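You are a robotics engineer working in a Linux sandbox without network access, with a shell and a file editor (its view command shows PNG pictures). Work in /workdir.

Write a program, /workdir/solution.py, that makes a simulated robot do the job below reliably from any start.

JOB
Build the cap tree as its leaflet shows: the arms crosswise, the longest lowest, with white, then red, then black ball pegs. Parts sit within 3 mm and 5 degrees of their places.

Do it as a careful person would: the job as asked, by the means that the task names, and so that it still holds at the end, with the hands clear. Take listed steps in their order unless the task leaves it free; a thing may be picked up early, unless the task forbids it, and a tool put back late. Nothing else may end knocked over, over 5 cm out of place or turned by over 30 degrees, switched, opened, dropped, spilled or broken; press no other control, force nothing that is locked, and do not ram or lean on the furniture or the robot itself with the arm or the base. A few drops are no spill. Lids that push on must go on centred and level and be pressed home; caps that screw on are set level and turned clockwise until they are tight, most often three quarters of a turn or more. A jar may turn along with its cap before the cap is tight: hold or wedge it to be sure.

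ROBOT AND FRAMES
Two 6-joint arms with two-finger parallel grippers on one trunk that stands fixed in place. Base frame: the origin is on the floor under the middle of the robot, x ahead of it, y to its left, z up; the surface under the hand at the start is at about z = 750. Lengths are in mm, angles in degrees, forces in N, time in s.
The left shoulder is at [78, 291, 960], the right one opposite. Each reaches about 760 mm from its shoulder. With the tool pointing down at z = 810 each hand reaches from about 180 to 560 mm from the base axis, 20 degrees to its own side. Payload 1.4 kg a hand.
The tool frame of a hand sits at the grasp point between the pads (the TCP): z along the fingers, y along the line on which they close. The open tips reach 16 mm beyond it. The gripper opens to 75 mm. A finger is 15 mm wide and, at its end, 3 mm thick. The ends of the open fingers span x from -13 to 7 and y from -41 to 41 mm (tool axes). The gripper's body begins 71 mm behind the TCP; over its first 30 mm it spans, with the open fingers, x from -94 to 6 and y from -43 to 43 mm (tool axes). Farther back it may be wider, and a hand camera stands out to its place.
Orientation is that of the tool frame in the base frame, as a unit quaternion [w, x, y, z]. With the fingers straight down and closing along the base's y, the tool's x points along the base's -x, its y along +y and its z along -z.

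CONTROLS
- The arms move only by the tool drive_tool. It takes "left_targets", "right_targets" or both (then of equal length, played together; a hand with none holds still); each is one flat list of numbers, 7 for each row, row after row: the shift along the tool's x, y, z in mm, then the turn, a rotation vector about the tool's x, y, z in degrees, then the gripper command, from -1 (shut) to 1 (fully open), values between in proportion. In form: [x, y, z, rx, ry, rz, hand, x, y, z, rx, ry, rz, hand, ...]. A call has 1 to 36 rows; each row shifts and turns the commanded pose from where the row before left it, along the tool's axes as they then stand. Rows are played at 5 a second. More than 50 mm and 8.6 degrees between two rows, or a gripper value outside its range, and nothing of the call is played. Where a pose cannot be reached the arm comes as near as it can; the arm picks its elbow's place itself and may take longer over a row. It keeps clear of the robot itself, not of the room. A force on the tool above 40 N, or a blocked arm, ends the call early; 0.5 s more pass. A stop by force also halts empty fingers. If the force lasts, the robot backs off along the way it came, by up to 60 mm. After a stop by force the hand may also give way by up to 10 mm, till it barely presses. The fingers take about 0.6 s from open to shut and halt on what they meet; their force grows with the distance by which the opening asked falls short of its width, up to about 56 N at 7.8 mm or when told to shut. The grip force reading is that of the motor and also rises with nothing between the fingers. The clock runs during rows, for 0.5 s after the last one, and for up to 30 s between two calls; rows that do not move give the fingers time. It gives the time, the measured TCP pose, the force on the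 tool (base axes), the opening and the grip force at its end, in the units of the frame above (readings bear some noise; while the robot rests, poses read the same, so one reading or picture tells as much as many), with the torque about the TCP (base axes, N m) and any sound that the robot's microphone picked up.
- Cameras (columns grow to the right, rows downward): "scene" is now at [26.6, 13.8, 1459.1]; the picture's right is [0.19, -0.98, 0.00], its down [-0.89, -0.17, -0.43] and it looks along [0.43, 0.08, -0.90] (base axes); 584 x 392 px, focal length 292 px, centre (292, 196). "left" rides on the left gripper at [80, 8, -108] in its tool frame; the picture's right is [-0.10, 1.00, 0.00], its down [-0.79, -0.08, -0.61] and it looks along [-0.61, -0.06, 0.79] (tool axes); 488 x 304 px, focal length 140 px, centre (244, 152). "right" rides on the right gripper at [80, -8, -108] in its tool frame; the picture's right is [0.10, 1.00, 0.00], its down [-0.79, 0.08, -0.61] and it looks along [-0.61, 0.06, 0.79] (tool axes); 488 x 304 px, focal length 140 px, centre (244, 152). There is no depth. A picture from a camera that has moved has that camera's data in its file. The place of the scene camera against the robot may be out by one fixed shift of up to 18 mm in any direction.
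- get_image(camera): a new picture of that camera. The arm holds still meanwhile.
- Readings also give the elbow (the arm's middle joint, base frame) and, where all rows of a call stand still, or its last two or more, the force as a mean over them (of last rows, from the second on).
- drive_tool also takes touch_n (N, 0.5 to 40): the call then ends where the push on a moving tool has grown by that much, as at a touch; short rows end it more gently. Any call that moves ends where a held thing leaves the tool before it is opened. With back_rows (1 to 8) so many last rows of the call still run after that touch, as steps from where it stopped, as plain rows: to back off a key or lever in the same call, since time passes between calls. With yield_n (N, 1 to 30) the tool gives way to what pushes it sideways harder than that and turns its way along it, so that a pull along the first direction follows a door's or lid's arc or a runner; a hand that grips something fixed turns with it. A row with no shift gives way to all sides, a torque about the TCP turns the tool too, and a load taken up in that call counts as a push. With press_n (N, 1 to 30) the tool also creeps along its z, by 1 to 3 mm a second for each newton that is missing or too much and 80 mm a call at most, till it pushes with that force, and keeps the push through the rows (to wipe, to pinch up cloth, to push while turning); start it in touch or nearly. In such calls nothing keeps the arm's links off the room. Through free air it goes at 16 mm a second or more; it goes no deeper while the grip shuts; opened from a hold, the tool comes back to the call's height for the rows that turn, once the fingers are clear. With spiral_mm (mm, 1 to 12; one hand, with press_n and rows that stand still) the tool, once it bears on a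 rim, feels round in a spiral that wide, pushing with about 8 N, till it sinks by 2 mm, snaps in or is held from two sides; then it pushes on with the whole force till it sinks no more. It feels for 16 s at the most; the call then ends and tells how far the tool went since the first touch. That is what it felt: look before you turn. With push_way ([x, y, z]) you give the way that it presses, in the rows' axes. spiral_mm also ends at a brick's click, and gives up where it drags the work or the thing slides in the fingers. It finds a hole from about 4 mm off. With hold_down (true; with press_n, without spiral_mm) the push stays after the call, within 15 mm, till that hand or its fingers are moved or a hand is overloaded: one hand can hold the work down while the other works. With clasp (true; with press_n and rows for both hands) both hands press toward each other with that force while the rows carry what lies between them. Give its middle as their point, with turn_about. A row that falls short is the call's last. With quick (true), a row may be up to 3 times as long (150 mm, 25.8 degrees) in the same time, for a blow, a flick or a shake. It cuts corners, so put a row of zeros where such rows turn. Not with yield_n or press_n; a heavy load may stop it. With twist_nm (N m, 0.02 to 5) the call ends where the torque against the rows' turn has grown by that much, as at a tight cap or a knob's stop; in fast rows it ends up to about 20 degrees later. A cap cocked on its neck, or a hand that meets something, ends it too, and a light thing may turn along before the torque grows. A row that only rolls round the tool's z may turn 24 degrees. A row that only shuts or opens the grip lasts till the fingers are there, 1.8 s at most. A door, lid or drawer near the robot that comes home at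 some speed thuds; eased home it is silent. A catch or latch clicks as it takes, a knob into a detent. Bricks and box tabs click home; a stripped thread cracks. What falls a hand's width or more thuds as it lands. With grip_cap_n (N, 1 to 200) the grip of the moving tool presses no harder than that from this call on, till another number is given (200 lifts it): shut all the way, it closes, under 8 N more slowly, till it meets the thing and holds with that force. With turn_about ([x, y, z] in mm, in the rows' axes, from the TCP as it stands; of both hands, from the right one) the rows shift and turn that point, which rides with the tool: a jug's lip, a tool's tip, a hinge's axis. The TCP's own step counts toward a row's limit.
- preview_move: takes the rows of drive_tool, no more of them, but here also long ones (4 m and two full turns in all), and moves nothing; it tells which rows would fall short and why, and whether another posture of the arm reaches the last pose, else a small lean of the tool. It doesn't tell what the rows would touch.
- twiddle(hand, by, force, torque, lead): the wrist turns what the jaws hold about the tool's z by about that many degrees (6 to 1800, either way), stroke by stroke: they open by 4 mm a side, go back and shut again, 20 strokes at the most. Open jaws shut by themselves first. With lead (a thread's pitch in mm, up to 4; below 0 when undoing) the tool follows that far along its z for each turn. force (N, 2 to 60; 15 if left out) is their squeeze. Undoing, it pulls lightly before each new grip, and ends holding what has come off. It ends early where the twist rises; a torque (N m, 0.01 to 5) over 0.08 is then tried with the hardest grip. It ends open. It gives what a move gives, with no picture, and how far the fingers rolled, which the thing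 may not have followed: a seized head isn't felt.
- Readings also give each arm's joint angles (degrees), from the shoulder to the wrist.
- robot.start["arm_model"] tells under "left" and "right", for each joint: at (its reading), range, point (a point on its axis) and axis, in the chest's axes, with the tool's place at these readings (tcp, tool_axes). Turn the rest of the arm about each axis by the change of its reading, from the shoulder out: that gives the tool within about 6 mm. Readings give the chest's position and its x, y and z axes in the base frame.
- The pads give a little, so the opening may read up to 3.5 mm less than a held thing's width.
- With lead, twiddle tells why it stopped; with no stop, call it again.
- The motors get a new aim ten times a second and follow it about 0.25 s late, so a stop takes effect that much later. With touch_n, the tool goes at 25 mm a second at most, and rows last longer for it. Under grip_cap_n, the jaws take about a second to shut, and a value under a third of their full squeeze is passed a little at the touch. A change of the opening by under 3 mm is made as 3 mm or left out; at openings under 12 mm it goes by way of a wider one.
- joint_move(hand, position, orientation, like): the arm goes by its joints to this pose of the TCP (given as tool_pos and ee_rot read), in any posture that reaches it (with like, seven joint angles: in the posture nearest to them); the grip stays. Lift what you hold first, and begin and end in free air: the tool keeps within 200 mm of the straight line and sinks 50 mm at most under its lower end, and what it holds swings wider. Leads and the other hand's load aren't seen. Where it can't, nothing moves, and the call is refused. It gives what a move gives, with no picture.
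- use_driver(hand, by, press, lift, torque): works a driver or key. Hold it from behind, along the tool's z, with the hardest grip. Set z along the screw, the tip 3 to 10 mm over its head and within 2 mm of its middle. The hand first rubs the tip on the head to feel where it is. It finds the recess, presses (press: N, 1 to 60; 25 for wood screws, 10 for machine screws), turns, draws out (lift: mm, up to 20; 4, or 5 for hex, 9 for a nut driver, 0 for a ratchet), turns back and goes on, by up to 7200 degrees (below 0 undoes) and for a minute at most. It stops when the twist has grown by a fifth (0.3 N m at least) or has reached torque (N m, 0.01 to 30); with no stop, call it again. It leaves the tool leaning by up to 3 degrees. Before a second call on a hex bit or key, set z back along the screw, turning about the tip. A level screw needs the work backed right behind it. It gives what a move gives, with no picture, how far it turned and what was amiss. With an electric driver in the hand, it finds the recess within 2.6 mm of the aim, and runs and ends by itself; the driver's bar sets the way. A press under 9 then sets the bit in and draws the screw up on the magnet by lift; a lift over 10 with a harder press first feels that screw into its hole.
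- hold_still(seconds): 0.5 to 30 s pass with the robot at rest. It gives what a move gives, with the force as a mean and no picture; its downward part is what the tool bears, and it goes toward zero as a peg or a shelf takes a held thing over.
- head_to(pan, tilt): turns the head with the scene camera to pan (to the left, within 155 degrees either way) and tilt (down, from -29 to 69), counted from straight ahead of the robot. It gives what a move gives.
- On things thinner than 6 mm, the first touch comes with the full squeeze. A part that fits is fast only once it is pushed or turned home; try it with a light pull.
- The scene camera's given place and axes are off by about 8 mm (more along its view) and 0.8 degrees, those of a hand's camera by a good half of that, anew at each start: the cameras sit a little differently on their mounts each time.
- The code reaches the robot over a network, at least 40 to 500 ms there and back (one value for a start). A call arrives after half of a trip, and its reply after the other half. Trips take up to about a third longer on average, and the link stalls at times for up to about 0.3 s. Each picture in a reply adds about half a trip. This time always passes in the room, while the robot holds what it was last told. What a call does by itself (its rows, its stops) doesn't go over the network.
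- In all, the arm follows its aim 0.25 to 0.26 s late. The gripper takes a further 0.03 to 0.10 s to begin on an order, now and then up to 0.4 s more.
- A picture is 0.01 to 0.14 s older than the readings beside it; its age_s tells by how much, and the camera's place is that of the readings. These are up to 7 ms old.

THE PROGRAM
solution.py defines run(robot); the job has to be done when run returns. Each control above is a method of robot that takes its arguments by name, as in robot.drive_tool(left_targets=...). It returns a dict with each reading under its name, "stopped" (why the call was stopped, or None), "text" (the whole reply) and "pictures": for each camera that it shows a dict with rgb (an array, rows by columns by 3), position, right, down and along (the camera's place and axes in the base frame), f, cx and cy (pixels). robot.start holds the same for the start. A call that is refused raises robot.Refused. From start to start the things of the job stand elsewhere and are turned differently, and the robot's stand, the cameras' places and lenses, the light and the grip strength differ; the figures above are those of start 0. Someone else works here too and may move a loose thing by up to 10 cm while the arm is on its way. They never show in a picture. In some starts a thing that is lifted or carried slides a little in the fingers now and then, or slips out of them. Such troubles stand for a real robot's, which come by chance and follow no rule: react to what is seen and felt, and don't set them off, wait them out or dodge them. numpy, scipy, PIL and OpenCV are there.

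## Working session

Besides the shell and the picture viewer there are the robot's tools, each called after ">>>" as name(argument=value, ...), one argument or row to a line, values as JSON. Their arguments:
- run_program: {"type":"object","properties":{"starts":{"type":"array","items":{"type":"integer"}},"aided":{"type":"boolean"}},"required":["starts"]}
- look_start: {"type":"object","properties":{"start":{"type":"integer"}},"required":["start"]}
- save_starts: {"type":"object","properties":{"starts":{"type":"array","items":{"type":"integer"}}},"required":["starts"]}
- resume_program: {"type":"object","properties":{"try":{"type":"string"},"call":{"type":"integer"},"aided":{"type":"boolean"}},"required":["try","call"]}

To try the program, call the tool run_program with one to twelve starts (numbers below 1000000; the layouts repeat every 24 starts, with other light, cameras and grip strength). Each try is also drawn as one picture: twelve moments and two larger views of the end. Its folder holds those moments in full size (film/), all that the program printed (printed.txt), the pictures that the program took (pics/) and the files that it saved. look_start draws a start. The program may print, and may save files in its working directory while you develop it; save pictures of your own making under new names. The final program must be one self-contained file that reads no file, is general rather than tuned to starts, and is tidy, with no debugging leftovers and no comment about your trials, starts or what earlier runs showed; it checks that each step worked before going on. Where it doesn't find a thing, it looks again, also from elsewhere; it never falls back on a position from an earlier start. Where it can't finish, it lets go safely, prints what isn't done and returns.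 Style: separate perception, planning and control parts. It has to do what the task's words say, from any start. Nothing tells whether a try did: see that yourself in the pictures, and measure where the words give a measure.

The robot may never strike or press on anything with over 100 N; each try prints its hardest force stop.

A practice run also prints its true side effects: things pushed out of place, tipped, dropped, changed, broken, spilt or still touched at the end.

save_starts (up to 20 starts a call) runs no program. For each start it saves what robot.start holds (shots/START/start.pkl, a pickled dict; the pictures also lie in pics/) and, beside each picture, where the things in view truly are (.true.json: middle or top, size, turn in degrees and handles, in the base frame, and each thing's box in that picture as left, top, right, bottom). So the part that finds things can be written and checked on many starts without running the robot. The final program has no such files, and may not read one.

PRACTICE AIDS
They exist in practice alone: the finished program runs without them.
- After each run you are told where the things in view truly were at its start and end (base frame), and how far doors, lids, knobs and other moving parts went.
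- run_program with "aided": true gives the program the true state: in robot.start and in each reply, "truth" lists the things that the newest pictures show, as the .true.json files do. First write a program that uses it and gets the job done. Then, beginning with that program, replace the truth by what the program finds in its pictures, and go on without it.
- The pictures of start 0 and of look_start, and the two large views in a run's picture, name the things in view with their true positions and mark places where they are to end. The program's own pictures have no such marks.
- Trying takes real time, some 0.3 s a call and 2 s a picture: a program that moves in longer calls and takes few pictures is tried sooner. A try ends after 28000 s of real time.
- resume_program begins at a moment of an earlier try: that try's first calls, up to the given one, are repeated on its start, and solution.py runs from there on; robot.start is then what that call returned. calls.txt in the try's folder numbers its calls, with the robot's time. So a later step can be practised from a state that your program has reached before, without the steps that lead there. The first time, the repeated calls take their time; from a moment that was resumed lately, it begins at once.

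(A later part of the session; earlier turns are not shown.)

>>> run_program(
  starts=[8,9,10,11,12,13,14,15,16,17,19,29],
  aided=true,
)

```text
start 8: the program ran to its end; ended at 736 s after 514 calls; force stops 0; side effects: none; picture: runs/017_start8/film.png
truly, at the start (base frame, mm): tree foot middle [347.0, 15.0, 819.0], turned 77.0 degrees; long arm middle [365.0, 230.0, 765.0], turned 0.0 degrees; ball peg middle [240.0, -145.0, 790.0], turned -90.0 degrees; ball peg middle [384.0, -279.0, 788.0], turned 12.0 degrees; trunk block middle [536.0, 65.0, 810.0], turned 107.0 degrees; medium arm middle [365.0, 295.0, 765.0], turned 0.0 degrees; ball peg middle [438.0, -208.0, 788.0], turned 94.0 degrees; ball peg middle [283.0, -298.0, 780.0], turned -164.0 degrees; trunk block middle [227.0, -281.0, 810.0], turned 87.0 degrees; short arm middle [365.0, 165.0, 765.0], turned 0.0 degrees; ball peg middle [384.0, -220.0, 790.0], turned -90.0 degrees; ball peg middle [312.0, -145.0, 790.0], turned -90.0 degrees; tree top middle [520.0, -196.0, 796.0], turned -80.0 degrees; cap tree board middle [365.0, 20.0, 761.0], turned -90.0 degrees; cap brush middle [459.0, -428.0, 766.0], turned -62.0 degrees
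truly, at the end (base frame, mm): tree foot middle [347.0, 15.0, 819.0], turned 77.0 degrees; long arm middle [347.0, 15.0, 855.0], turned -12.0 degrees; ball peg middle [488.0, -15.0, 879.0], turned -158.0 degrees; ball peg middle [206.0, 45.0, 879.0], turned -156.0 degrees; trunk block middle [347.0, 15.0, 1000.0], turned 167.0 degrees; medium arm middle [347.0, 15.0, 941.0], turned -103.0 degrees; ball peg middle [321.0, -96.0, 965.0], turned 90.0 degrees; ball peg middle [374.0, 125.0, 965.0], turned 157.0 degrees; trunk block middle [347.0, 15.0, 914.0], turned -13.0 degrees; short arm middle [347.0, 14.0, 1027.0], turned 168.0 degrees; ball peg middle [265.0, 32.0, 1051.0], turned -121.0 degrees; ball peg middle [429.0, -3.0, 1051.0], turned -106.0 degrees; tree top middle [347.0, 15.0, 1072.0], turned -12.0 degrees; box lid middle [513.0, 508.0, 850.0], turned -88.0 degrees; cap brush middle [459.0, -428.0, 766.0], turned -62.0 degrees; baseball cap middle [522.0, 514.0, 799.0], its own corners [[373.0, 580.0, 765.0], [383.0, 430.0, 763.0], [593.0, 438.0, 765.0], [650.0, 607.0, 812.0]], 68% lying open
truly, parts that move: lint roller roll turns from 0 (shut) to 360 (open) degrees: 0 at the start, 0 to 0 on the way, 0 at the end
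Trouble: the long arm lies otherwise than thought.
Trouble: the long arm is not where it was.
The cap tree is built.
pics 130 t 1149

start 9: the program ran to its end; ended at 611 s after 456 calls; force stops 0; side effects: none; picture: runs/017_start9/film.png
truly, at the start (base frame, mm): tree foot middle [325.0, 141.0, 819.0], turned 171.0 degrees; long arm middle [370.0, 380.0, 765.0], turned -1.0 degrees; ball peg middle [236.0, 8.0, 790.0], turned -91.0 degrees; ball peg middle [202.0, -128.0, 788.0], turned 45.0 degrees; trunk block middle [475.0, 27.0, 810.0], turned 109.0 degrees; medium arm middle [371.0, 445.0, 765.0], turned -1.0 degrees; ball peg middle [307.0, -127.0, 788.0], turned -171.0 degrees; ball peg middle [385.0, -137.0, 788.0], turned 167.0 degrees; trunk block middle [450.0, -47.0, 810.0], turned 72.0 degrees; short arm middle [368.0, 315.0, 765.0], turned -1.0 degrees; ball peg middle [378.0, -70.0, 790.0], turned -91.0 degrees; ball peg middle [308.0, 6.0, 790.0], turned -91.0 degrees; tree top middle [463.0, -116.0, 796.0], turned 80.0 degrees; cap tree board middle [365.0, 170.0, 761.0], turned -91.0 degrees; lint roller roll middle [472.0, -457.0, 776.0], turned to 0.0 degrees (shut 0.0, open 360.0); lint roller middle [465.0, -508.0, 776.0], turned 82.0 degrees
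truly, at the end (base frame, mm): tree foot middle [325.0, 141.0, 819.0], turned 171.0 degrees; long arm middle [325.0, 141.0, 855.0], turned -9.0 degrees; ball peg middle [183.0, 164.0, 879.0], turned 61.0 degrees; ball peg middle [467.0, 117.0, 879.0], turned 115.0 degrees; trunk block middle [325.0, 141.0, 1000.0], turned 80.0 degrees; medium arm middle [325.0, 141.0, 941.0], turned -101.0 degrees; ball peg middle [346.0, 252.0, 965.0], turned -176.0 degrees; ball peg middle [305.0, 29.0, 965.0], turned -112.0 degrees; trunk block middle [325.0, 141.0, 914.0], turned -10.0 degrees; short arm middle [325.0, 141.0, 1027.0], turned -11.0 degrees; ball peg middle [408.0, 125.0, 1051.0], turned -128.0 degrees; ball peg middle [242.0, 156.0, 1051.0], turned -130.0 degrees; tree top middle [325.0, 141.0, 1072.0], turned 79.0 degrees; lint roller roll middle [472.0, -457.0, 776.0], turned to 0.0 degrees (shut 0.0, open 360.0); lint roller middle [465.0, -508.0, 776.0], turned 82.0 degrees; cap brush middle [459.0, -278.0, 766.0], turned -62.0 degrees
truly, parts that move: lint roller roll turns from 0 (shut) to 360 (open) degrees: 0 at the start, 0 to 0 on the way, 0 at the end
The cap tree is built.
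pics 113 t 958

start 10: the program ran to its end; ended at 833 s after 610 calls; force stops 0; side effects: none; picture: runs/017_start10/film.png
truly, at the start (base frame, mm): tree foot middle [377.0, -58.0, 819.0], turned 3.0 degrees; long arm middle [418.0, 172.0, 765.0], turned 0.0 degrees; ball peg middle [246.0, -246.0, 788.0], turned -123.0 degrees; ball peg middle [361.0, -278.0, 790.0], turned -90.0 degrees; trunk block middle [573.0, 67.0, 810.0], turned -130.0 degrees; medium arm middle [337.0, 277.0, 764.0], turned -169.0 degrees; ball peg middle [434.0, -204.0, 790.0], turned -90.0 degrees; ball peg middle [298.0, -314.0, 788.0], turned -119.0 degrees; trunk block middle [358.0, -335.0, 810.0], turned -17.0 degrees; short arm middle [418.0, 107.0, 765.0], turned 0.0 degrees; ball peg middle [233.0, -314.0, 780.0], turned -102.0 degrees; ball peg middle [588.0, -456.0, 766.0], turned -130.0 degrees; tree top middle [548.0, -276.0, 796.0], turned -172.0 degrees; box lid middle [563.0, 458.0, 850.0], turned -88.0 degrees; cap tree board middle [416.0, -38.0, 761.0], turned -90.0 degrees; baseball cap middle [572.0, 464.0, 799.0], its own corners [[423.0, 530.0, 765.0], [433.0, 380.0, 763.0], [643.0, 388.0, 765.0], [700.0, 557.0, 812.0]], 68% lying open
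truly, at the end (base frame, mm): tree foot middle [377.0, -58.0, 819.0], turned 3.0 degrees; long arm middle [377.0, -58.0, 855.0], turned 3.0 degrees; ball peg middle [233.0, -65.0, 879.0], turned 178.0 degrees; ball peg middle [521.0, -51.0, 879.0], turned 20.0 degrees; trunk block middle [377.0, -58.0, 914.0], turned -176.0 degrees; medium arm middle [377.0, -58.0, 941.0], turned 95.0 degrees; ball peg middle [387.0, -171.0, 965.0], turned -159.0 degrees; ball peg middle [368.0, 56.0, 965.0], turned 12.0 degrees; trunk block middle [377.0, -58.0, 1000.0], turned 3.0 degrees; short arm middle [377.0, -58.0, 1027.0], turned 2.0 degrees; ball peg middle [293.0, -61.0, 1051.0], turned 30.0 degrees; ball peg middle [461.0, -55.0, 1051.0], turned 47.0 degrees; tree top middle [377.0, -58.0, 1072.0], turned -87.0 degrees; box lid middle [563.0, 458.0, 850.0], turned -88.0 degrees; baseball cap middle [572.0, 464.0, 799.0], its own corners [[423.0, 530.0, 765.0], [433.0, 380.0, 763.0], [643.0, 388.0, 765.0], [700.0, 557.0, 812.0]], 68% lying open; baseball cap middle [569.0, 464.0, 796.0], its own corners [[433.0, 536.0, 756.0], [439.0, 382.0, 756.0], [647.0, 403.0, 764.0], [648.0, 538.0, 766.0]], 70% lying open
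truly, parts that move: lint roller roll turns from 0 (shut) to 360 (open) degrees: 0 at the start, 0 to 0 on the way, 0 at the end
Trouble: the short arm is not where it was.
The cap tree is built.
pics 149 t 1213

start 11: the program ran to its end; ended at 1077 s after 726 calls; force stops 0; side effects: none; picture: runs/017_start11/film.png
truly, at the start (base frame, mm): tree foot middle [401.0, 50.0, 819.0], turned 162.0 degrees; long arm middle [515.0, 280.0, 765.0], turned 0.0 degrees; ball peg middle [389.0, -246.0, 780.0], turned -62.0 degrees; ball peg middle [462.0, -170.0, 790.0], turned -90.0 degrees; trunk block middle [657.0, -35.0, 810.0], turned 151.0 degrees; medium arm middle [515.0, 345.0, 765.0], turned 0.0 degrees; ball peg middle [534.0, -95.0, 790.0], turned -90.0 degrees; ball peg middle [578.0, -203.0, 788.0], turned -92.0 degrees; trunk block middle [608.0, -117.0, 810.0], turned -11.0 degrees; short arm middle [515.0, 215.0, 765.0], turned 0.0 degrees; ball peg middle [488.0, -238.0, 788.0], turned -12.0 degrees; ball peg middle [332.0, -158.0, 780.0], turned 27.0 degrees; tree top middle [659.0, -217.0, 796.0], turned -176.0 degrees; box lid middle [663.0, 558.0, 850.0], turned -88.0 degrees; baseball cap middle [672.0, 564.0, 799.0], its own corners [[523.0, 630.0, 765.0], [533.0, 480.0, 763.0], [743.0, 488.0, 765.0], [800.0, 657.0, 812.0]], 68% lying open; baseball cap middle [669.0, 564.0, 796.0], its own corners [[533.0, 636.0, 756.0], [539.0, 482.0, 756.0], [747.0, 503.0, 764.0], [748.0, 638.0, 766.0]], 70% lying open
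truly, at the end (base frame, mm): tree foot middle [401.0, 50.0, 819.0], turned 162.0 degrees; long arm middle [401.0, 50.0, 855.0], turned -109.0 degrees; ball peg middle [448.0, 186.0, 879.0], turned 15.0 degrees; ball peg middle [355.0, -86.0, 879.0], turned -118.0 degrees; trunk block middle [401.0, 50.0, 914.0], turned 162.0 degrees; medium arm middle [401.0, 50.0, 941.0], turned -19.0 degrees; ball peg middle [509.0, 13.0, 965.0], turned -85.0 degrees; ball peg middle [294.0, 87.0, 965.0], turned -40.0 degrees; trunk block middle [401.0, 50.0, 1000.0], turned 73.0 degrees; short arm middle [401.0, 50.0, 1027.0], turned 74.0 degrees; ball peg middle [377.0, -31.0, 1051.0], turned -55.0 degrees; ball peg middle [425.0, 130.0, 1051.0], turned -13.0 degrees; tree top middle [401.0, 50.0, 1072.0], turned -107.0 degrees; cap brush middle [609.0, -378.0, 766.0], turned -62.0 degrees
truly, parts that move: lint roller roll turns from 0 (shut) to 360 (open) degrees: 0 at the start, 0 to 0 on the way, 0 at the end
Trouble: not found: black peg.
Trouble: the block does not sit right.
The cap tree is built.
pics 160 t 1529

start 12: the program ran to its end; ended at 860 s after 591 calls; force stops 0; side effects: none; picture: runs/017_start12/film.png
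truly, at the start (base frame, mm): tree foot middle [474.0, 23.0, 819.0], turned -80.0 degrees; long arm middle [515.0, 265.0, 765.0], turned -2.0 degrees; ball peg middle [380.0, -106.0, 790.0], turned -92.0 degrees; ball peg middle [416.0, -236.0, 788.0], turned 0.0 degrees; trunk block middle [655.0, -11.0, 810.0], turned -143.0 degrees; medium arm middle [479.0, 355.0, 765.0], turned 17.0 degrees; ball peg middle [524.0, -110.0, 790.0], turned -92.0 degrees; ball peg middle [346.0, -222.0, 788.0], turned -130.0 degrees; trunk block middle [656.0, -133.0, 810.0], turned 150.0 degrees; short arm middle [513.0, 200.0, 765.0], turned -2.0 degrees; ball peg middle [558.0, -241.0, 788.0], turned -65.0 degrees; ball peg middle [481.0, -260.0, 770.0], turned 148.0 degrees; tree top middle [627.0, -223.0, 796.0], turned -92.0 degrees; cap tree board middle [509.0, 55.0, 761.0], turned -92.0 degrees; lint roller roll middle [622.0, -557.0, 776.0], turned to 0.0 degrees (shut 0.0, open 360.0); cap brush middle [609.0, -378.0, 766.0], turned -62.0 degrees
truly, at the end (base frame, mm): tree foot middle [474.0, 23.0, 819.0], turned -80.0 degrees; long arm middle [474.0, 23.0, 855.0], turned -79.0 degrees; ball peg middle [446.0, 165.0, 879.0], turned -69.0 degrees; ball peg middle [502.0, -117.0, 879.0], turned -3.0 degrees; trunk block middle [474.0, 23.0, 914.0], turned -170.0 degrees; medium arm middle [474.0, 23.0, 941.0], turned 10.0 degrees; ball peg middle [362.0, 5.0, 965.0], turned 112.0 degrees; ball peg middle [586.0, 43.0, 965.0], turned -85.0 degrees; trunk block middle [474.0, 23.0, 1000.0], turned 100.0 degrees; short arm middle [474.0, 23.0, 1027.0], turned -81.0 degrees; ball peg middle [487.0, -60.0, 1051.0], turned -18.0 degrees; ball peg middle [461.0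, 106.0, 1051.0], turned 59.0 degrees; tree top middle [474.0, 23.0, 1072.0], turned -80.0 degrees; cap brush middle [609.0, -378.0, 766.0], turned -62.0 degrees
truly, parts that move: lint roller roll turns from 0 (shut) to 360 (open) degrees: 0 at the start, 0 to 0 on the way, 0 at the end
The cap tree is built.
pics 147 t 1247

start 13: the program ran to its end; ended at 872 s after 578 calls; force stops 0; side effects: none; picture: runs/017_start13/film.png
truly, at the start (base frame, mm): tree foot middle [404.0, 158.0, 819.0], turned -44.0 degrees; long arm middle [465.0, 380.0, 765.0], turned 0.0 degrees; ball peg middle [430.0, -158.0, 780.0], turned -127.0 degrees; ball peg middle [343.0, -137.0, 788.0], turned -156.0 degrees; trunk block middle [618.0, 253.0, 810.0], turned 36.0 degrees; medium arm middle [404.0, 444.0, 765.0], turned -2.0 degrees; ball peg middle [484.0, 5.0, 790.0], turned -90.0 degrees; ball peg middle [558.0, -227.0, 766.0], turned 38.0 degrees; trunk block middle [611.0, 7.0, 810.0], turned 167.0 degrees; short arm middle [465.0, 315.0, 765.0], turned 0.0 degrees; ball peg middle [484.0, -70.0, 790.0], turned -90.0 degrees; ball peg middle [412.0, 5.0, 790.0], turned -90.0 degrees; tree top middle [616.0, -102.0, 796.0], turned -44.0 degrees; cap tree board middle [465.0, 170.0, 761.0], turned -90.0 degrees; lint roller roll middle [572.0, -457.0, 776.0], turned to 0.0 degrees (shut 0.0, open 360.0); lint roller middle [565.0, -508.0, 776.0], turned 82.0 degrees
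truly, at the end (base frame, mm): tree foot middle [404.0, 158.0, 819.0], turned -44.0 degrees; long arm middle [404.0, 158.0, 855.0], turned -44.0 degrees; ball peg middle [507.0, 57.0, 879.0], turned -146.0 degrees; ball peg middle [301.0, 258.0, 879.0], turned -110.0 degrees; trunk block middle [404.0, 158.0, 914.0], turned 45.0 degrees; medium arm middle [404.0, 158.0, 941.0], turned 45.0 degrees; ball peg middle [485.0, 238.0, 965.0], turned -179.0 degrees; ball peg middle [323.0, 78.0, 965.0], turned 61.0 degrees; trunk block middle [404.0, 158.0, 1000.0], turned 136.0 degrees; short arm middle [404.0, 158.0, 1027.0], turned -44.0 degrees; ball peg middle [343.0, 216.0, 1051.0], turned -68.0 degrees; ball peg middle [466.0, 100.0, 1051.0], turned -131.0 degrees; tree top middle [404.0, 158.0, 1072.0], turned -44.0 degrees; lint roller middle [565.0, -508.0, 776.0], turned 82.0 degrees; lint roller roll middle [572.0, -457.0, 776.0], turned to 0.0 degrees (shut 0.0, open 360.0); cap tree board middle [465.0, 170.0, 761.0], turned -90.0 degrees
truly, parts that move: lint roller roll turns from 0 (shut) to 360 (open) degrees: 0 at the start, 0 to 0 on the way, 0 at the end
Trouble: the right hand met something.
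Trouble: the red peg is not where it was.
Trouble: the short arm lies otherwise than thought.
The cap tree is built.
pics 149 t 1240

start 14: the program did not end by itself; ended at 92 s after 31 calls; force stops 0; side effects: none; picture: runs/017_start14/film.png
truly, at the start (base frame, mm): tree foot middle [519.0, 78.0, 819.0], turned 91.0 degrees; long arm middle [463.0, 285.0, 765.0], turned 1.0 degrees; ball peg middle [344.0, -92.0, 790.0], turned -89.0 degrees; ball peg middle [417.0, -166.0, 790.0], turned -89.0 degrees; trunk block middle [689.0, 109.0, 793.0], turned -95.0 degrees; medium arm middle [450.0, 378.0, 765.0], turned 13.0 degrees; ball peg middle [424.0, -241.0, 780.0], turned -48.0 degrees; ball peg middle [314.0, -224.0, 788.0], turned 30.0 degrees; trunk block middle [567.0, -104.0, 810.0], turned -53.0 degrees; short arm middle [464.0, 220.0, 765.0], turned 1.0 degrees; ball peg middle [513.0, -241.0, 780.0], turned 96.0 degrees; ball peg middle [416.0, -91.0, 790.0], turned -89.0 degrees; tree top middle [575.0, -276.0, 772.0], turned 62.0 degrees; box lid middle [613.0, 558.0, 850.0], turned -88.0 degrees; lint roller roll middle [572.0, -557.0, 776.0], turned to 0.0 degrees (shut 0.0, open 360.0); cap brush middle [559.0, -378.0, 766.0], turned -62.0 degrees
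truly, at the end (base frame, mm): tree foot middle [519.0, 78.0, 819.0], turned 91.0 degrees; long arm middle [463.0, 285.0, 765.0], turned 1.0 degrees; ball peg middle [344.0, -92.0, 790.0], turned -89.0 degrees; ball peg middle [417.0, -166.0, 790.0], turned -89.0 degrees; trunk block middle [689.0, 109.0, 793.0], turned -95.0 degrees; medium arm middle [450.0, 378.0, 765.0], turned 13.0 degrees; ball peg middle [424.0, -241.0, 780.0], turned -48.0 degrees; ball peg middle [314.0, -224.0, 788.0], turned 30.0 degrees; trunk block middle [567.0, -104.0, 810.0], turned -53.0 degrees; short arm middle [464.0, 220.0, 765.0], turned 1.0 degrees; ball peg middle [513.0, -241.0, 780.0], turned 96.0 degrees; ball peg middle [416.0, -91.0, 790.0], turned -89.0 degrees; tree top middle [575.0, -276.0, 772.0], turned 62.0 degrees; cap brush middle [559.0, -378.0, 766.0], turned -62.0 degrees; sponge middle [740.0, -435.0, 766.0]; cap tree board middle [466.0, 75.0, 761.0], turned -89.0 degrees
truly, parts that move: lint roller roll turns from 0 (shut) to 360 (open) degrees: 0 at the start, 0 to 0 on the way, 0 at the end

start 15: the program ran to its end; ended at 996 s after 682 calls; force stops 0; side effects: none; picture: runs/017_start15/film.png
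truly, at the start (base frame, mm): tree foot middle [435.0, 70.0, 819.0], turned -90.0 degrees; long arm middle [415.0, 280.0, 765.0], turned 0.0 degrees; ball peg middle [233.0, -233.0, 780.0], turned -97.0 degrees; ball peg middle [536.0, -162.0, 788.0], turned 2.0 degrees; trunk block middle [635.0, 84.0, 767.0], turned 143.0 degrees; medium arm middle [378.0, 358.0, 765.0], turned 178.0 degrees; ball peg middle [473.0, -125.0, 788.0], turned -141.0 degrees; ball peg middle [249.0, -141.0, 788.0], turned -62.0 degrees; trunk block middle [532.0, -106.0, 810.0], turned -178.0 degrees; short arm middle [415.0, 215.0, 765.0], turned 0.0 degrees; ball peg middle [344.0, -231.0, 788.0], turned -108.0 degrees; ball peg middle [438.0, -237.0, 788.0], turned -12.0 degrees; tree top middle [552.0, -280.0, 772.0], turned 69.0 degrees; cap tree board middle [415.0, 70.0, 761.0], turned -90.0 degrees; cap brush middle [509.0, -378.0, 766.0], turned -62.0 degrees
truly, at the end (base frame, mm): tree foot middle [435.0, 70.0, 819.0], turned -90.0 degrees; long arm middle [435.0, 70.0, 855.0], turned 0.0 degrees; ball peg middle [579.0, 70.0, 879.0], turned -7.0 degrees; ball peg middle [291.0, 70.0, 879.0], turned 37.0 degrees; trunk block middle [435.0, 70.0, 1000.0], turned 178.0 degrees; medium arm middle [435.0, 70.0, 941.0], turned -91.0 degrees; ball peg middle [434.0, -44.0, 965.0], turned 129.0 degrees; ball peg middle [437.0, 184.0, 965.0], turned 95.0 degrees; trunk block middle [435.0, 70.0, 914.0], turned 179.0 degrees; short arm middle [435.0, 70.0, 1027.0], turned -2.0 degrees; ball peg middle [518.0, 67.0, 1051.0], turned -96.0 degrees; ball peg middle [351.0, 73.0, 1051.0], turned 61.0 degrees; tree top middle [434.0, 70.0, 1072.0], turned -92.0 degrees; cap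 brush middle [509.0, -378.0, 766.0], turned -62.0 degrees; box lid middle [563.0, 558.0, 850.0], turned -88.0 degrees; lint roller roll middle [522.0, -557.0, 776.0], turned to 0.0 degrees (shut 0.0, open 360.0)
truly, parts that move: lint roller roll turns from 0 (shut) to 360 (open) degrees: 0 at the start, 0 to 0 on the way, 0 at the end
Trouble: the block sits badly in the hand.
Trouble: the left arm met something on its way.
Trouble: the medium arm slipped out of the fingers.
The cap tree is built.
pics 164 t 1414

start 16: the program ran to its end; ended at 912 s after 743 calls; force stops 0; side effects: none; picture: runs/017_start16/film.png
truly, at the start (base frame, mm): tree foot middle [394.0, -12.0, 819.0], turned -91.0 degrees; long arm middle [415.0, 230.0, 765.0], turned 0.0 degrees; ball peg middle [290.0, -145.0, 790.0], turned -90.0 degrees; ball peg middle [380.0, -297.0, 780.0], turned -103.0 degrees; trunk block middle [569.0, 74.0, 810.0], turned -147.0 degrees; medium arm middle [415.0, 295.0, 765.0], turned 0.0 degrees; ball peg middle [564.0, -218.0, 788.0], turned -134.0 degrees; ball peg middle [433.0, -440.0, 766.0], turned -119.0 degrees; trunk block middle [507.0, -159.0, 810.0], turned 83.0 degrees; short arm middle [415.0, 165.0, 765.0], turned 0.0 degrees; ball peg middle [434.0, -220.0, 790.0], turned -90.0 degrees; ball peg middle [362.0, -145.0, 790.0], turned -90.0 degrees; tree top middle [317.0, -340.0, 772.0], turned -161.0 degrees; cap tree board middle [415.0, 20.0, 761.0], turned -90.0 degrees; cap brush middle [509.0, -428.0, 766.0], turned -62.0 degrees
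truly, at the end (base frame, mm): tree foot middle [394.0, -12.0, 819.0], turned -91.0 degrees; long arm middle [394.0, -12.0, 855.0], turned -1.0 degrees; ball peg middle [250.0, -10.0, 879.0], turned -70.0 degrees; trunk block middle [394.0, -12.0, 1000.0], turned 179.0 degrees; medium arm middle [394.0, -12.0, 941.0], turned -93.0 degrees; ball peg middle [389.0, -126.0, 965.0], turned -87.0 degrees; ball peg middle [400.0, 102.0, 965.0], turned -147.0 degrees; trunk block middle [394.0, -12.0, 914.0], turned -2.0 degrees; short arm middle [394.0, -11.0, 1027.0], turned -1.0 degrees; ball peg middle [310.0, -10.0, 1051.0], turned -64.0 degrees; ball peg middle [477.0, -13.0, 1051.0], turned -78.0 degrees; tree top middle [394.0, -12.0, 1072.0], turned -91.0 degrees; box lid middle [563.0, 508.0, 850.0], turned -88.0 degrees; cap brush middle [513.0, -431.0, 766.0], turned -66.0 degrees; baseball cap middle [572.0, 514.0, 799.0], its own corners [[423.0, 580.0, 765.0], [433.0, 430.0, 763.0], [643.0, 438.0, 765.0], [700.0, 607.0, 812.0]], 68% lying open; baseball cap middle [569.0, 514.0, 796.0], its own corners [[433.0, 586.0, 756.0], [439.0, 432.0, 756.0], [647.0, 453.0, 764.0], [648.0, 588.0, 766.0]], 70% lying open
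truly, parts that move: lint roller roll turns from 0 (shut) to 360 (open) degrees: 0 at the start, 0 to 0 on the way, 0 at the end
Trouble: the white peg does not go into its seat.
Trouble: the white peg is not where it was.
The cap tree is built.
pics 177 t 1331

start 17: the program ran to its end; ended at 985 s after 688 calls; force stops 0; side effects: none; picture: runs/017_start17/film.png
truly, at the start (base frame, mm): tree foot middle [432.0, 2.0, 819.0], turned -96.0 degrees; long arm middle [467.0, 230.0, 765.0], turned 0.0 degrees; ball peg middle [505.0, -278.0, 788.0], turned -66.0 degrees; ball peg middle [391.0, -278.0, 788.0], turned 45.0 degrees; trunk block middle [681.0, 15.0, 796.0], turned 98.0 degrees; medium arm middle [516.0, 337.0, 764.0], turned -10.0 degrees; ball peg middle [487.0, -145.0, 790.0], turned -90.0 degrees; ball peg middle [287.0, -216.0, 780.0], turned 58.0 degrees; trunk block middle [576.0, -147.0, 810.0], turned -40.0 degrees; short arm middle [467.0, 165.0, 765.0], turned 0.0 degrees; ball peg middle [487.0, -220.0, 790.0], turned -90.0 degrees; ball peg middle [415.0, -145.0, 790.0], turned -90.0 degrees; tree top middle [569.0, -275.0, 796.0], turned 2.0 degrees; cap tree board middle [467.0, 20.0, 761.0], turned -90.0 degrees; box lid middle [613.0, 508.0, 850.0], turned -88.0 degrees; baseball cap middle [622.0, 514.0, 799.0], its own corners [[473.0, 580.0, 765.0], [483.0, 430.0, 763.0], [693.0, 438.0, 765.0], [750.0, 607.0, 812.0]], 68% lying open
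truly, at the end (base frame, mm): tree foot middle [432.0, 2.0, 819.0], turned -96.0 degrees; long arm middle [433.0, 2.0, 855.0], turned -5.0 degrees; ball peg middle [289.0, 15.0, 879.0], turned -43.0 degrees; ball peg middle [576.0, -11.0, 879.0], turned 137.0 degrees; trunk block middle [433.0, 2.0, 1000.0], turned 84.0 degrees; medium arm middle [432.0, 2.0, 941.0], turned -96.0 degrees; ball peg middle [420.0, -111.0, 965.0], turned 158.0 degrees; ball peg middle [444.0, 115.0, 965.0], turned 40.0 degrees; trunk block middle [433.0, 2.0, 914.0], turned -96.0 degrees; short arm middle [433.0, 2.0, 1027.0], turned -7.0 degrees; ball peg middle [349.0, 11.0, 1051.0], turned -42.0 degrees; ball peg middle [516.0, -8.0, 1051.0], turned -80.0 degrees; tree top middle [433.0, 2.0, 1072.0], turned -6.0 degrees; cap brush middle [559.0, -428.0, 766.0], turned -62.0 degrees; box lid middle [613.0, 508.0, 850.0], turned -88.0 degrees; baseball cap middle [622.0, 514.0, 799.0], its own corners [[473.0, 580.0, 765.0], [483.0, 430.0, 763.0], [693.0, 438.0, 765.0], [750.0, 607.0, 812.0]], 68% lying open
truly, parts that move: lint roller roll turns from 0 (shut) to 360 (open) degrees: 0 at the start, 0 to 0 on the way, 0 at the end
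Trouble: the long arm lies otherwise than thought.
Trouble: the left arm met something on its way.
Trouble: the long arm slipped out of the fingers.
The cap tree is built.
pics 170 t 1456

start 19: the program ran to its end; ended at 866 s after 575 calls; force stops 0; side effects: none; picture: runs/017_start19/film.png
truly, at the start (base frame, mm): tree foot middle [435.0, -30.0, 819.0], turned -90.0 degrees; long arm middle [273.0, 54.0, 765.0], turned -89.0 degrees; ball peg middle [290.0, -195.0, 790.0], turned -90.0 degrees; ball peg middle [346.0, -346.0, 780.0], turned -132.0 degrees; trunk block middle [556.0, 12.0, 810.0], turned -113.0 degrees; medium arm middle [366.0, 285.0, 764.0], turned -169.0 degrees; ball peg middle [478.0, -255.0, 788.0], turned 72.0 degrees; ball peg middle [447.0, -353.0, 780.0], turned -103.0 degrees; trunk block middle [551.0, -263.0, 810.0], turned -132.0 degrees; short arm middle [451.0, 151.0, 765.0], turned 13.0 degrees; ball peg middle [253.0, -348.0, 780.0], turned -68.0 degrees; ball peg middle [362.0, -195.0, 790.0], turned -90.0 degrees; tree top middle [526.0, -336.0, 796.0], turned 36.0 degrees; cap tree board middle [415.0, -30.0, 761.0], turned -90.0 degrees; cap brush middle [509.0, -478.0, 766.0], turned -62.0 degrees
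truly, at the end (base frame, mm): tree foot middle [435.0, -30.0, 819.0], turned -90.0 degrees; long arm middle [435.0, -30.0, 855.0], turned -90.0 degrees; ball peg middle [435.0, 113.0, 879.0], turned -107.0 degrees; ball peg middle [435.0, -175.0, 879.0], turned 161.0 degrees; trunk block middle [435.0, -30.0, 914.0], turned 180.0 degrees; medium arm middle [435.0, -30.0, 941.0], turned -180.0 degrees; ball peg middle [321.0, -31.0, 965.0], turned 28.0 degrees; ball peg middle [548.0, -29.0, 965.0], turned -17.0 degrees; trunk block middle [435.0, -30.0, 1000.0], turned 179.0 degrees; short arm middle [435.0, -30.0, 1027.0], turned 90.0 degrees; ball peg middle [435.0, -114.0, 1051.0], turned 25.0 degrees; ball peg middle [435.0, 54.0, 1051.0], turned -112.0 degrees; tree top middle [435.0, -30.0, 1072.0], turned 90.0 degrees; box lid middle [563.0, 458.0, 850.0], turned -88.0 degrees; cap brush middle [509.0, -478.0, 766.0], turned -62.0 degrees; baseball cap middle [572.0, 464.0, 799.0], its own corners [[423.0, 530.0, 765.0], [433.0, 380.0, 763.0], [643.0, 388.0, 765.0], [700.0, 557.0, 812.0]], 68% lying open
truly, parts that move: lint roller roll turns from 0 (shut) to 360 (open) degrees: 0 at the start, 0 to 0 on the way, 0 at the end
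Trouble: the long arm lies otherwise than thought.
The cap tree is built.
pics 143 t 1256

start 29: the program ran to its end; ended at 990 s after 384 calls; force stops 0; side effects: none; picture: runs/017_start29/film.png
truly, at the start (base frame, mm): tree foot middle [340.0, 63.0, 819.0], turned 91.0 degrees; long arm middle [362.0, 280.0, 765.0], turned 0.0 degrees; ball peg middle [238.0, -95.0, 790.0], turned -90.0 degrees; ball peg middle [376.0, -369.0, 766.0], turned -149.0 degrees; trunk block middle [578.0, -76.0, 767.0], turned 27.0 degrees; medium arm middle [388.0, 432.0, 757.0], turned 4.0 degrees; ball peg middle [382.0, -95.0, 790.0], turned -90.0 degrees; ball peg middle [217.0, -229.0, 788.0], turned 114.0 degrees; trunk block middle [277.0, -234.0, 810.0], turned -8.0 degrees; short arm middle [362.0, 215.0, 765.0], turned 0.0 degrees; ball peg middle [459.0, -101.0, 788.0], turned 115.0 degrees; ball peg middle [310.0, -95.0, 790.0], turned -90.0 degrees; tree top middle [447.0, -197.0, 796.0], turned 62.0 degrees; cap tree board middle [363.0, 70.0, 761.0], turned -90.0 degrees; cap brush middle [459.0, -378.0, 766.0], turned -62.0 degrees
truly, at the end (base frame, mm): tree foot middle [340.0, 63.0, 819.0], turned 91.0 degrees; long arm middle [340.0, 63.0, 855.0], turned 0.0 degrees; ball peg middle [484.0, 64.0, 879.0], turned 38.0 degrees; ball peg middle [196.0, 63.0, 879.0], turned -65.0 degrees; trunk block middle [578.0, -76.0, 767.0], turned 27.0 degrees; medium arm middle [388.0, 432.0, 757.0], turned 4.0 degrees; ball peg middle [382.0, -95.0, 790.0], turned -90.0 degrees; ball peg middle [217.0, -229.0, 788.0], turned 114.0 degrees; trunk block middle [340.0, 63.0, 914.0], turned -89.0 degrees; short arm middle [429.0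, 226.0, 765.0], turned -60.0 degrees; ball peg middle [459.0, -101.0, 788.0], turned 115.0 degrees; ball peg middle [310.0, -95.0, 790.0], turned -90.0 degrees; tree top middle [447.0, -197.0, 796.0], turned 62.0 degrees; box lid middle [513.0, 558.0, 850.0], turned -88.0 degrees; cap brush middle [460.0, -378.0, 766.0], turned -64.0 degrees; lint roller roll middle [472.0, -557.0, 776.0], turned to 0.0 degrees (shut 0.0, open 360.0)
truly, parts that move: lint roller roll turns from 0 (shut) to 360 (open) degrees: 0 at the start, 0 to 0 on the way, 0 at the end
Trouble: the short arm is not where it was.
Trouble: no free way for the left arm.
Trouble: no way to bring the medium arm to its place.
Trouble: no way to bring the medium arm to its place.
Trouble: the left arm met something on its way.
Trouble: the left arm met something on its way.
Trouble: no way to bring the medium arm to its place.
Trouble: no way to bring the medium arm to its place.
Trouble: no way to bring the medium arm to its place.
Trouble: the left arm met something on its way.
Trouble: no way to bring the medium arm to its place.
Trouble: no way to bring the medium arm to its place.
Trouble: no way to bring the medium arm to its place.
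Trouble: no way to bring the medium arm to its place.
Trouble: no way to bring the medium arm to its place.
Trouble: no way to bring the medium arm to its place.
Trouble: no way to bring the medium arm to its place.
Trouble: no way to bring the medium arm to its place.
Trouble: no way to bring the medium arm to its place.
Trouble: no way to bring the medium arm to its place.
Trouble: no way to bring the medium arm to its place.
Not done: medium arm, block, red peg, red peg, short arm, top, black peg, black peg.
pics 132 t 1235
```

```bash
cd /workdir; ls; ls runs | tail -30; python3 sm.py 017 | head -300
```

```text
S.pkl
V.pkl
build.py
data.py
dbg.py
dim3.py
dim4.py
e1.py
e2.py
e3.py
e4.py
e5.py
e6.py
ed.py
kin0.py
lg.py
lib0.py
lint.py
log.txt
mont.py
o1.txt
o2.txt
old
p1.py
pics
rp.py
runs
shots
sm.py
sol.py
solution.py
src
start0
t1.py
t10.py
t11.py
t12.py
t13.py
t14.py
t15.py
t16.py
t17.py
t18.py
t19.py
t2.py
t20.py
t3.py
t4.py
t5.py
t6.py
t7.py
t8.py
t9.py
u1.py
u10.py
u11.py
u12.py
u2.py
u3.py
u4.py
u5.py
u6.py
u7.py
u8.py
u9.py
v
vis0.py
x1.py
x2.py
012_start39
012_start41
012_start43
012_start44
012_start46
013_start44
014_start44
015_start24
015_start41
015_start44
016_start0
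016_start1
016_start2
016_start3
016_start4
016_start5
016_start6
016_start7
017_start10
017_start11
017_start12
017_start13
017_start14
017_start15
017_start16
017_start17
017_start19
017_start29
017_start8
017_start9
017_start10 la:l0.3 x x x x bb:l0.0 wp:r0.1 x x wp:r0.0 x ma:l6.6 x bb:r0.0 rp:r0.0 rp:r2.4 x x x x sa:l5.0S sa:r1.0 
   [the short arm is not where it was @98] sa:l5.9S sa:r1.5 tt:r0.1 bp:r0.7 bp:r7.5S bp:r1.9 
   TRUE yaw -0.2/0.1 1.8/2.2 -1.0/-0.6 tilt 0 unmatched 0 foot 0.8 | n=12 worst 5.1mm 2.2deg
017_start11 
   [not found: black peg @8] sa:r8.9S la:l0.2 x x x x bb:l1.5 x x x x x x x 
   [the block does not sit right @48] bb:r0.0 wp:r0.0 wp:r1.9 x x x x x x x x ma:l0.9 x x x x x x x x bb:r1.7 rp:r1.1 rp:r0.0 sa:r1.8 tt:r0.6 bp:l1.8 bp:r0.5 
   TRUE yaw -0.9/-1.2 -1.0/-1.4 1.4/1.0 tilt 0 unmatched 0 foot 0.6 | n=12 worst 4.5mm 1.4deg
017_start12 bb:r6.5S rp:r3.0S sa:l5.6S la:l0.3 bb:l1.8 x x x wp:r0.0 x wp:l0.0 x ma:l0.8 bb:l0.5 rp:l2.5 x rp:r0.0 x sa:l2.3 tt:r1.2 bp:r4.5 x bp:r1.3 
   TRUE yaw 1.2/1.4 -0.4/-0.3 -1.1/-0.5 tilt 0 unmatched 0 foot 0.6 | n=12 worst 4.5mm 1.4deg
017_start13 la:l0.2 x x x x bb:l0.1 x wp:l0.5 wp:l0.0 x x x x x x ma:l0.6 bb:r8.0 rp:l2.1 x x x rp:r1.1 
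   [the right hand met something @92] rp:r4.5 
   [the red peg is not where it was @93] rp:r8.7S rp:r1.2 sa:l2.3 (re short arm @115) 
   [the short arm lies otherwise than thought @115] sa:l1.9 tt:r1.7 bp:l0.1 bp:l1.1 
   TRUE yaw -0.3/-0.7 -1.4/-2.1 0.7/0.1 tilt 0 unmatched 0 foot 1.3 | n=12 worst 4.4mm 2.2deg
017_start14  | n=0
017_start15 bb:r11.9S 
   [the block sits badly in the hand @15] bb:r6.5S la:l0.3 bb:r0.9 (re block here @30) x x x x wp:l0.5 x x x x x x x x wp:r0.0 ma:l0.7 
   [the left arm met something on its way @73] 
   [the medium arm slipped out of the fingers @73] ma:l3.6 bb:r5.7S bb:r1.7 rp:l0.0 x rp:r0.0 x x sa:l1.8 tt:r7.5S tt:r1.7 bp:r0.6 bp:l2.7 x 
   TRUE yaw 0.0/0.2 -0.8/-0.3 -2.1/-1.3 tilt 0 unmatched 0 foot -0.0 | n=12 worst 2.8mm 2.3deg
017_start16 la:l0.2 x x x x bb:r0.0 wp:r0.0 x x x x x x x x x x x x x x 
   [the white peg does not go into its seat @65] wp:r3.0S x (re white peg @69) x x (re white peg @71) x wp:r0.0 wp:r0.5 
   [the white peg is not where it was @84] wp:r0.6 x x ma:l0.6 bb:l0.1 rp:r0.0 x x x rp:r0.8 x sa:l4.1 tt:r0.6 bp:r3.9 bp:r0.2 
   TRUE yaw 0.2/0.6 -1.8/-1.3 -0.0/0.4 tilt 0 unmatched 0 foot -0.4 | n=12 worst 2.8mm 1.4deg
017_start17 bb:r10.8S la:l0.2 (re long arm @17) 
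   [the long arm lies otherwise than thought @17] la:l2.6 
   [the left arm met something on its way @20] 
   [the long arm slipped out of the fingers @20] la:l9.7S la:l4.2 x bb:r0.0 x wp:r0.0 wp:r0.7 ma:l8.1S ma:l0.8 (re medium arm @76) bb:r1.8 rp:r0.9 x x x x x rp:l0.0 x x x sa:l4.7 tt:r0.5 bp:r4.8 bp:r0.3 x x x x x x x x (re black peg @166) 
   TRUE yaw 0.8/0.8 -0.1/0.4 -0.5/-0.9 tilt 0 unmatched 0 foot -0.5 | n=12 worst 3.6mm 1.6deg
017_start19 sa:l6.8S la:r1.6 
   [the long arm lies otherwise than thought @16] la:r0.9 bb:r0.9 x wp:r0.0 x x x x x x wp:l0.1 x x x ma:l4.7 bb:r0.2 rp:r1.9 x rp:r0.0 sa:l7.2S sa:r3.1 tt:r0.5 bp:l1.4 x bp:r0.6 
   TRUE yaw 0.0/0.2 0.5/0.7 0.0/0.7 tilt 0 unmatched 0 foot 0.4 | n=12 worst 2.0mm 1.7deg
017_start29 sa:l4.4S 
   [the short arm is not where it was @13] la:l1.2 sa:l4.8S bb:r0.0 wp:r1.7 wp:l0.0 ma:l37.5S 
   [no free way for the left arm @56] 
   [no way to bring the medium arm to its place @56] 
   [no way to bring the medium arm to its place @61] ma:l36.8S 
   [the left arm met something on its way @66] ma:l39.8S 
   [the left arm met something on its way @66] ma:l39.8S 
   TRUE yaw -0.8/-1.1 tilt 0 unmatched 0 foot -0.2 | n=4 worst 2.8mm 1.4deg
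017_start8 la:l0.2 (re long arm @9) 
   [the long arm lies otherwise than thought @9] la:l1.5 
   [the long arm is not where it was @10] la:l7.9S la:l2.7 x x bb:r0.5 wp:r0.0 wp:r0.0 ma:l1.6 bb:l0.1 rp:r0.7 rp:r0.0 sa:l7.9S (re short arm @93) sa:l0.9 tt:r0.1 bp:r0.1 bp:r1.6 x 
   TRUE yaw 1.0/0.4 -0.5/-0.9 1.0/0.2 tilt 0 unmatched 0 foot -0.5 | n=12 worst 2.1mm 1.4deg
017_start9 la:l0.2 bb:l0.0 x x x x x wp:l1.6 x wp:l0.7 ma:l0.8 bb:l0.2 rp:l0.0 rp:r0.0 sa:l4.5 tt:l0.1 bp:r4.0 bp:l0.3 
   TRUE yaw -0.4/0.3 -1.4/-0.8 -1.6/-0.9 tilt 0 unmatched 0 foot -0.8 | n=12 worst 2.8mm 1.7deg
```

```bash
cd /workdir; ls runs/017_start14; tail -20 runs/017_start14/printed.txt; tail -20 runs/017_start14/log.txt; tail -8 runs/017_start14/calls.txt; wc -l src/*
```

```text
calls.txt
film
film.png
log.txt
o001_left.jpg
o002_left.jpg
o003_right.jpg
o004_right.jpg
o005_right.jpg
o006_right.jpg
o007_right.jpg
o008_right.jpg
o009_left.jpg
o010_left.jpg
o011_right.jpg
o012_right.jpg
pics
printed.txt
solution.py
play right 8 {} lag [ 1.6 -0.  -1.4 -0.2 -0.1 -0.1] F [-3.4 -0.4 -0.9] gap 75.00 False
look 7 right t92 reg 0.89 bb:92/50 rp:87/93
play right 19 {} lag [ 0.4 -1.5 -0.5  0.1 -0.3  0.1] F [-1.6  0.   0.2] gap 75.00 False
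look 8 right t98 reg 0.71 bb:63/77 la:83/25 ff:81/86 ma:71/42 sa:87/37 bb:75/96 rp:83/96 wp:63/95 bp:73/68
   cands black peg(508,-232,791 t0) 0.71 0.80 24;
   take in 0.76 black peg [ 508.9 -232.7  791.9] tilt 0 err [-0.2 -1.3  0.4 -0.   0.1]
play right 13 {} lag [-1.5  0.   0.3 -0.2 -0.   0.1] F [ 1.2 -0.3  1.2] gap 75.00 False
play left 20 {} lag [ 0.   0.6 -1.5  0.2  0.1 -0.1] F [1.1 0.  1.2] gap 75.00 False
look 9 left t109 reg 0.58 bb:62/48 ff:59/91 sa:72/99 bb:73/91 rp:85/64 wp:69/89 bp:76/41
play left 33 {} lag [ 1.2  0.2 -0.8  0.2 -0.2  0.1] F [-2.7  0.4  0.3] gap 75.00 False
look 10 left t116 reg 0.71 bb:85/87 la:88/60 ff:62/98 sa:86/90
   cands top(680,115,785 t58) 0.65 0.56 17;
   take in 0.60 top [680.2 115.6 785.4] tilt 58 err None
play left 23 {} lag [-0.9  0.4  1.7  0.2  0.1 -0.1] F [1.2 1.5 1.1] gap 75.00 False
play right 16 {} lag [ 1.4  0.1  0.8 -0.1 -0.3  0.3] F [-0.7 -0.7  0.7] gap 75.00 False
look 11 right t133 reg 0.75 bb:77/57 la:59/61 ff:89/60 bb:73/83 rp:88/81 rp:75/82 bp:59/84
play right 21 {} lag [ 0.4  0.5 -0.6  0.1 -0.   0. ] F [3.9 1.6 0.9] gap 75.00 False
look 12 right t139 reg 0.67 bb:87/55 ff:64/91 bb:76/88 tt:49/80 bp:81/72
   cands block(580,-264,768 t94) 0.69 0.40 -2;
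   cands block(572,-401,773 t90) 0.67 0.36 -19;
24 67.2 s get_image
25 74.9 s drive_tool
26 75.0 s get_image
27 82.3 s drive_tool
28 86.1 s drive_tool
29 86.2 s get_image
30 91.6 s drive_tool
31 91.7 s get_image
   295 src/a_geometry.py
   115 src/b_robot.py
   262 src/c_vision.py
   181 src/d_belief.py
   208 src/e_tracking.py
   265 src/f_search.py
   189 src/g_room.py
   356 src/h_plans.py
   116 src/j_arms.py
    69 src/k_rig.py
   142 src/l_scout.py
   236 src/m_handling.py
   135 src/n_job.py
  2569 total
```

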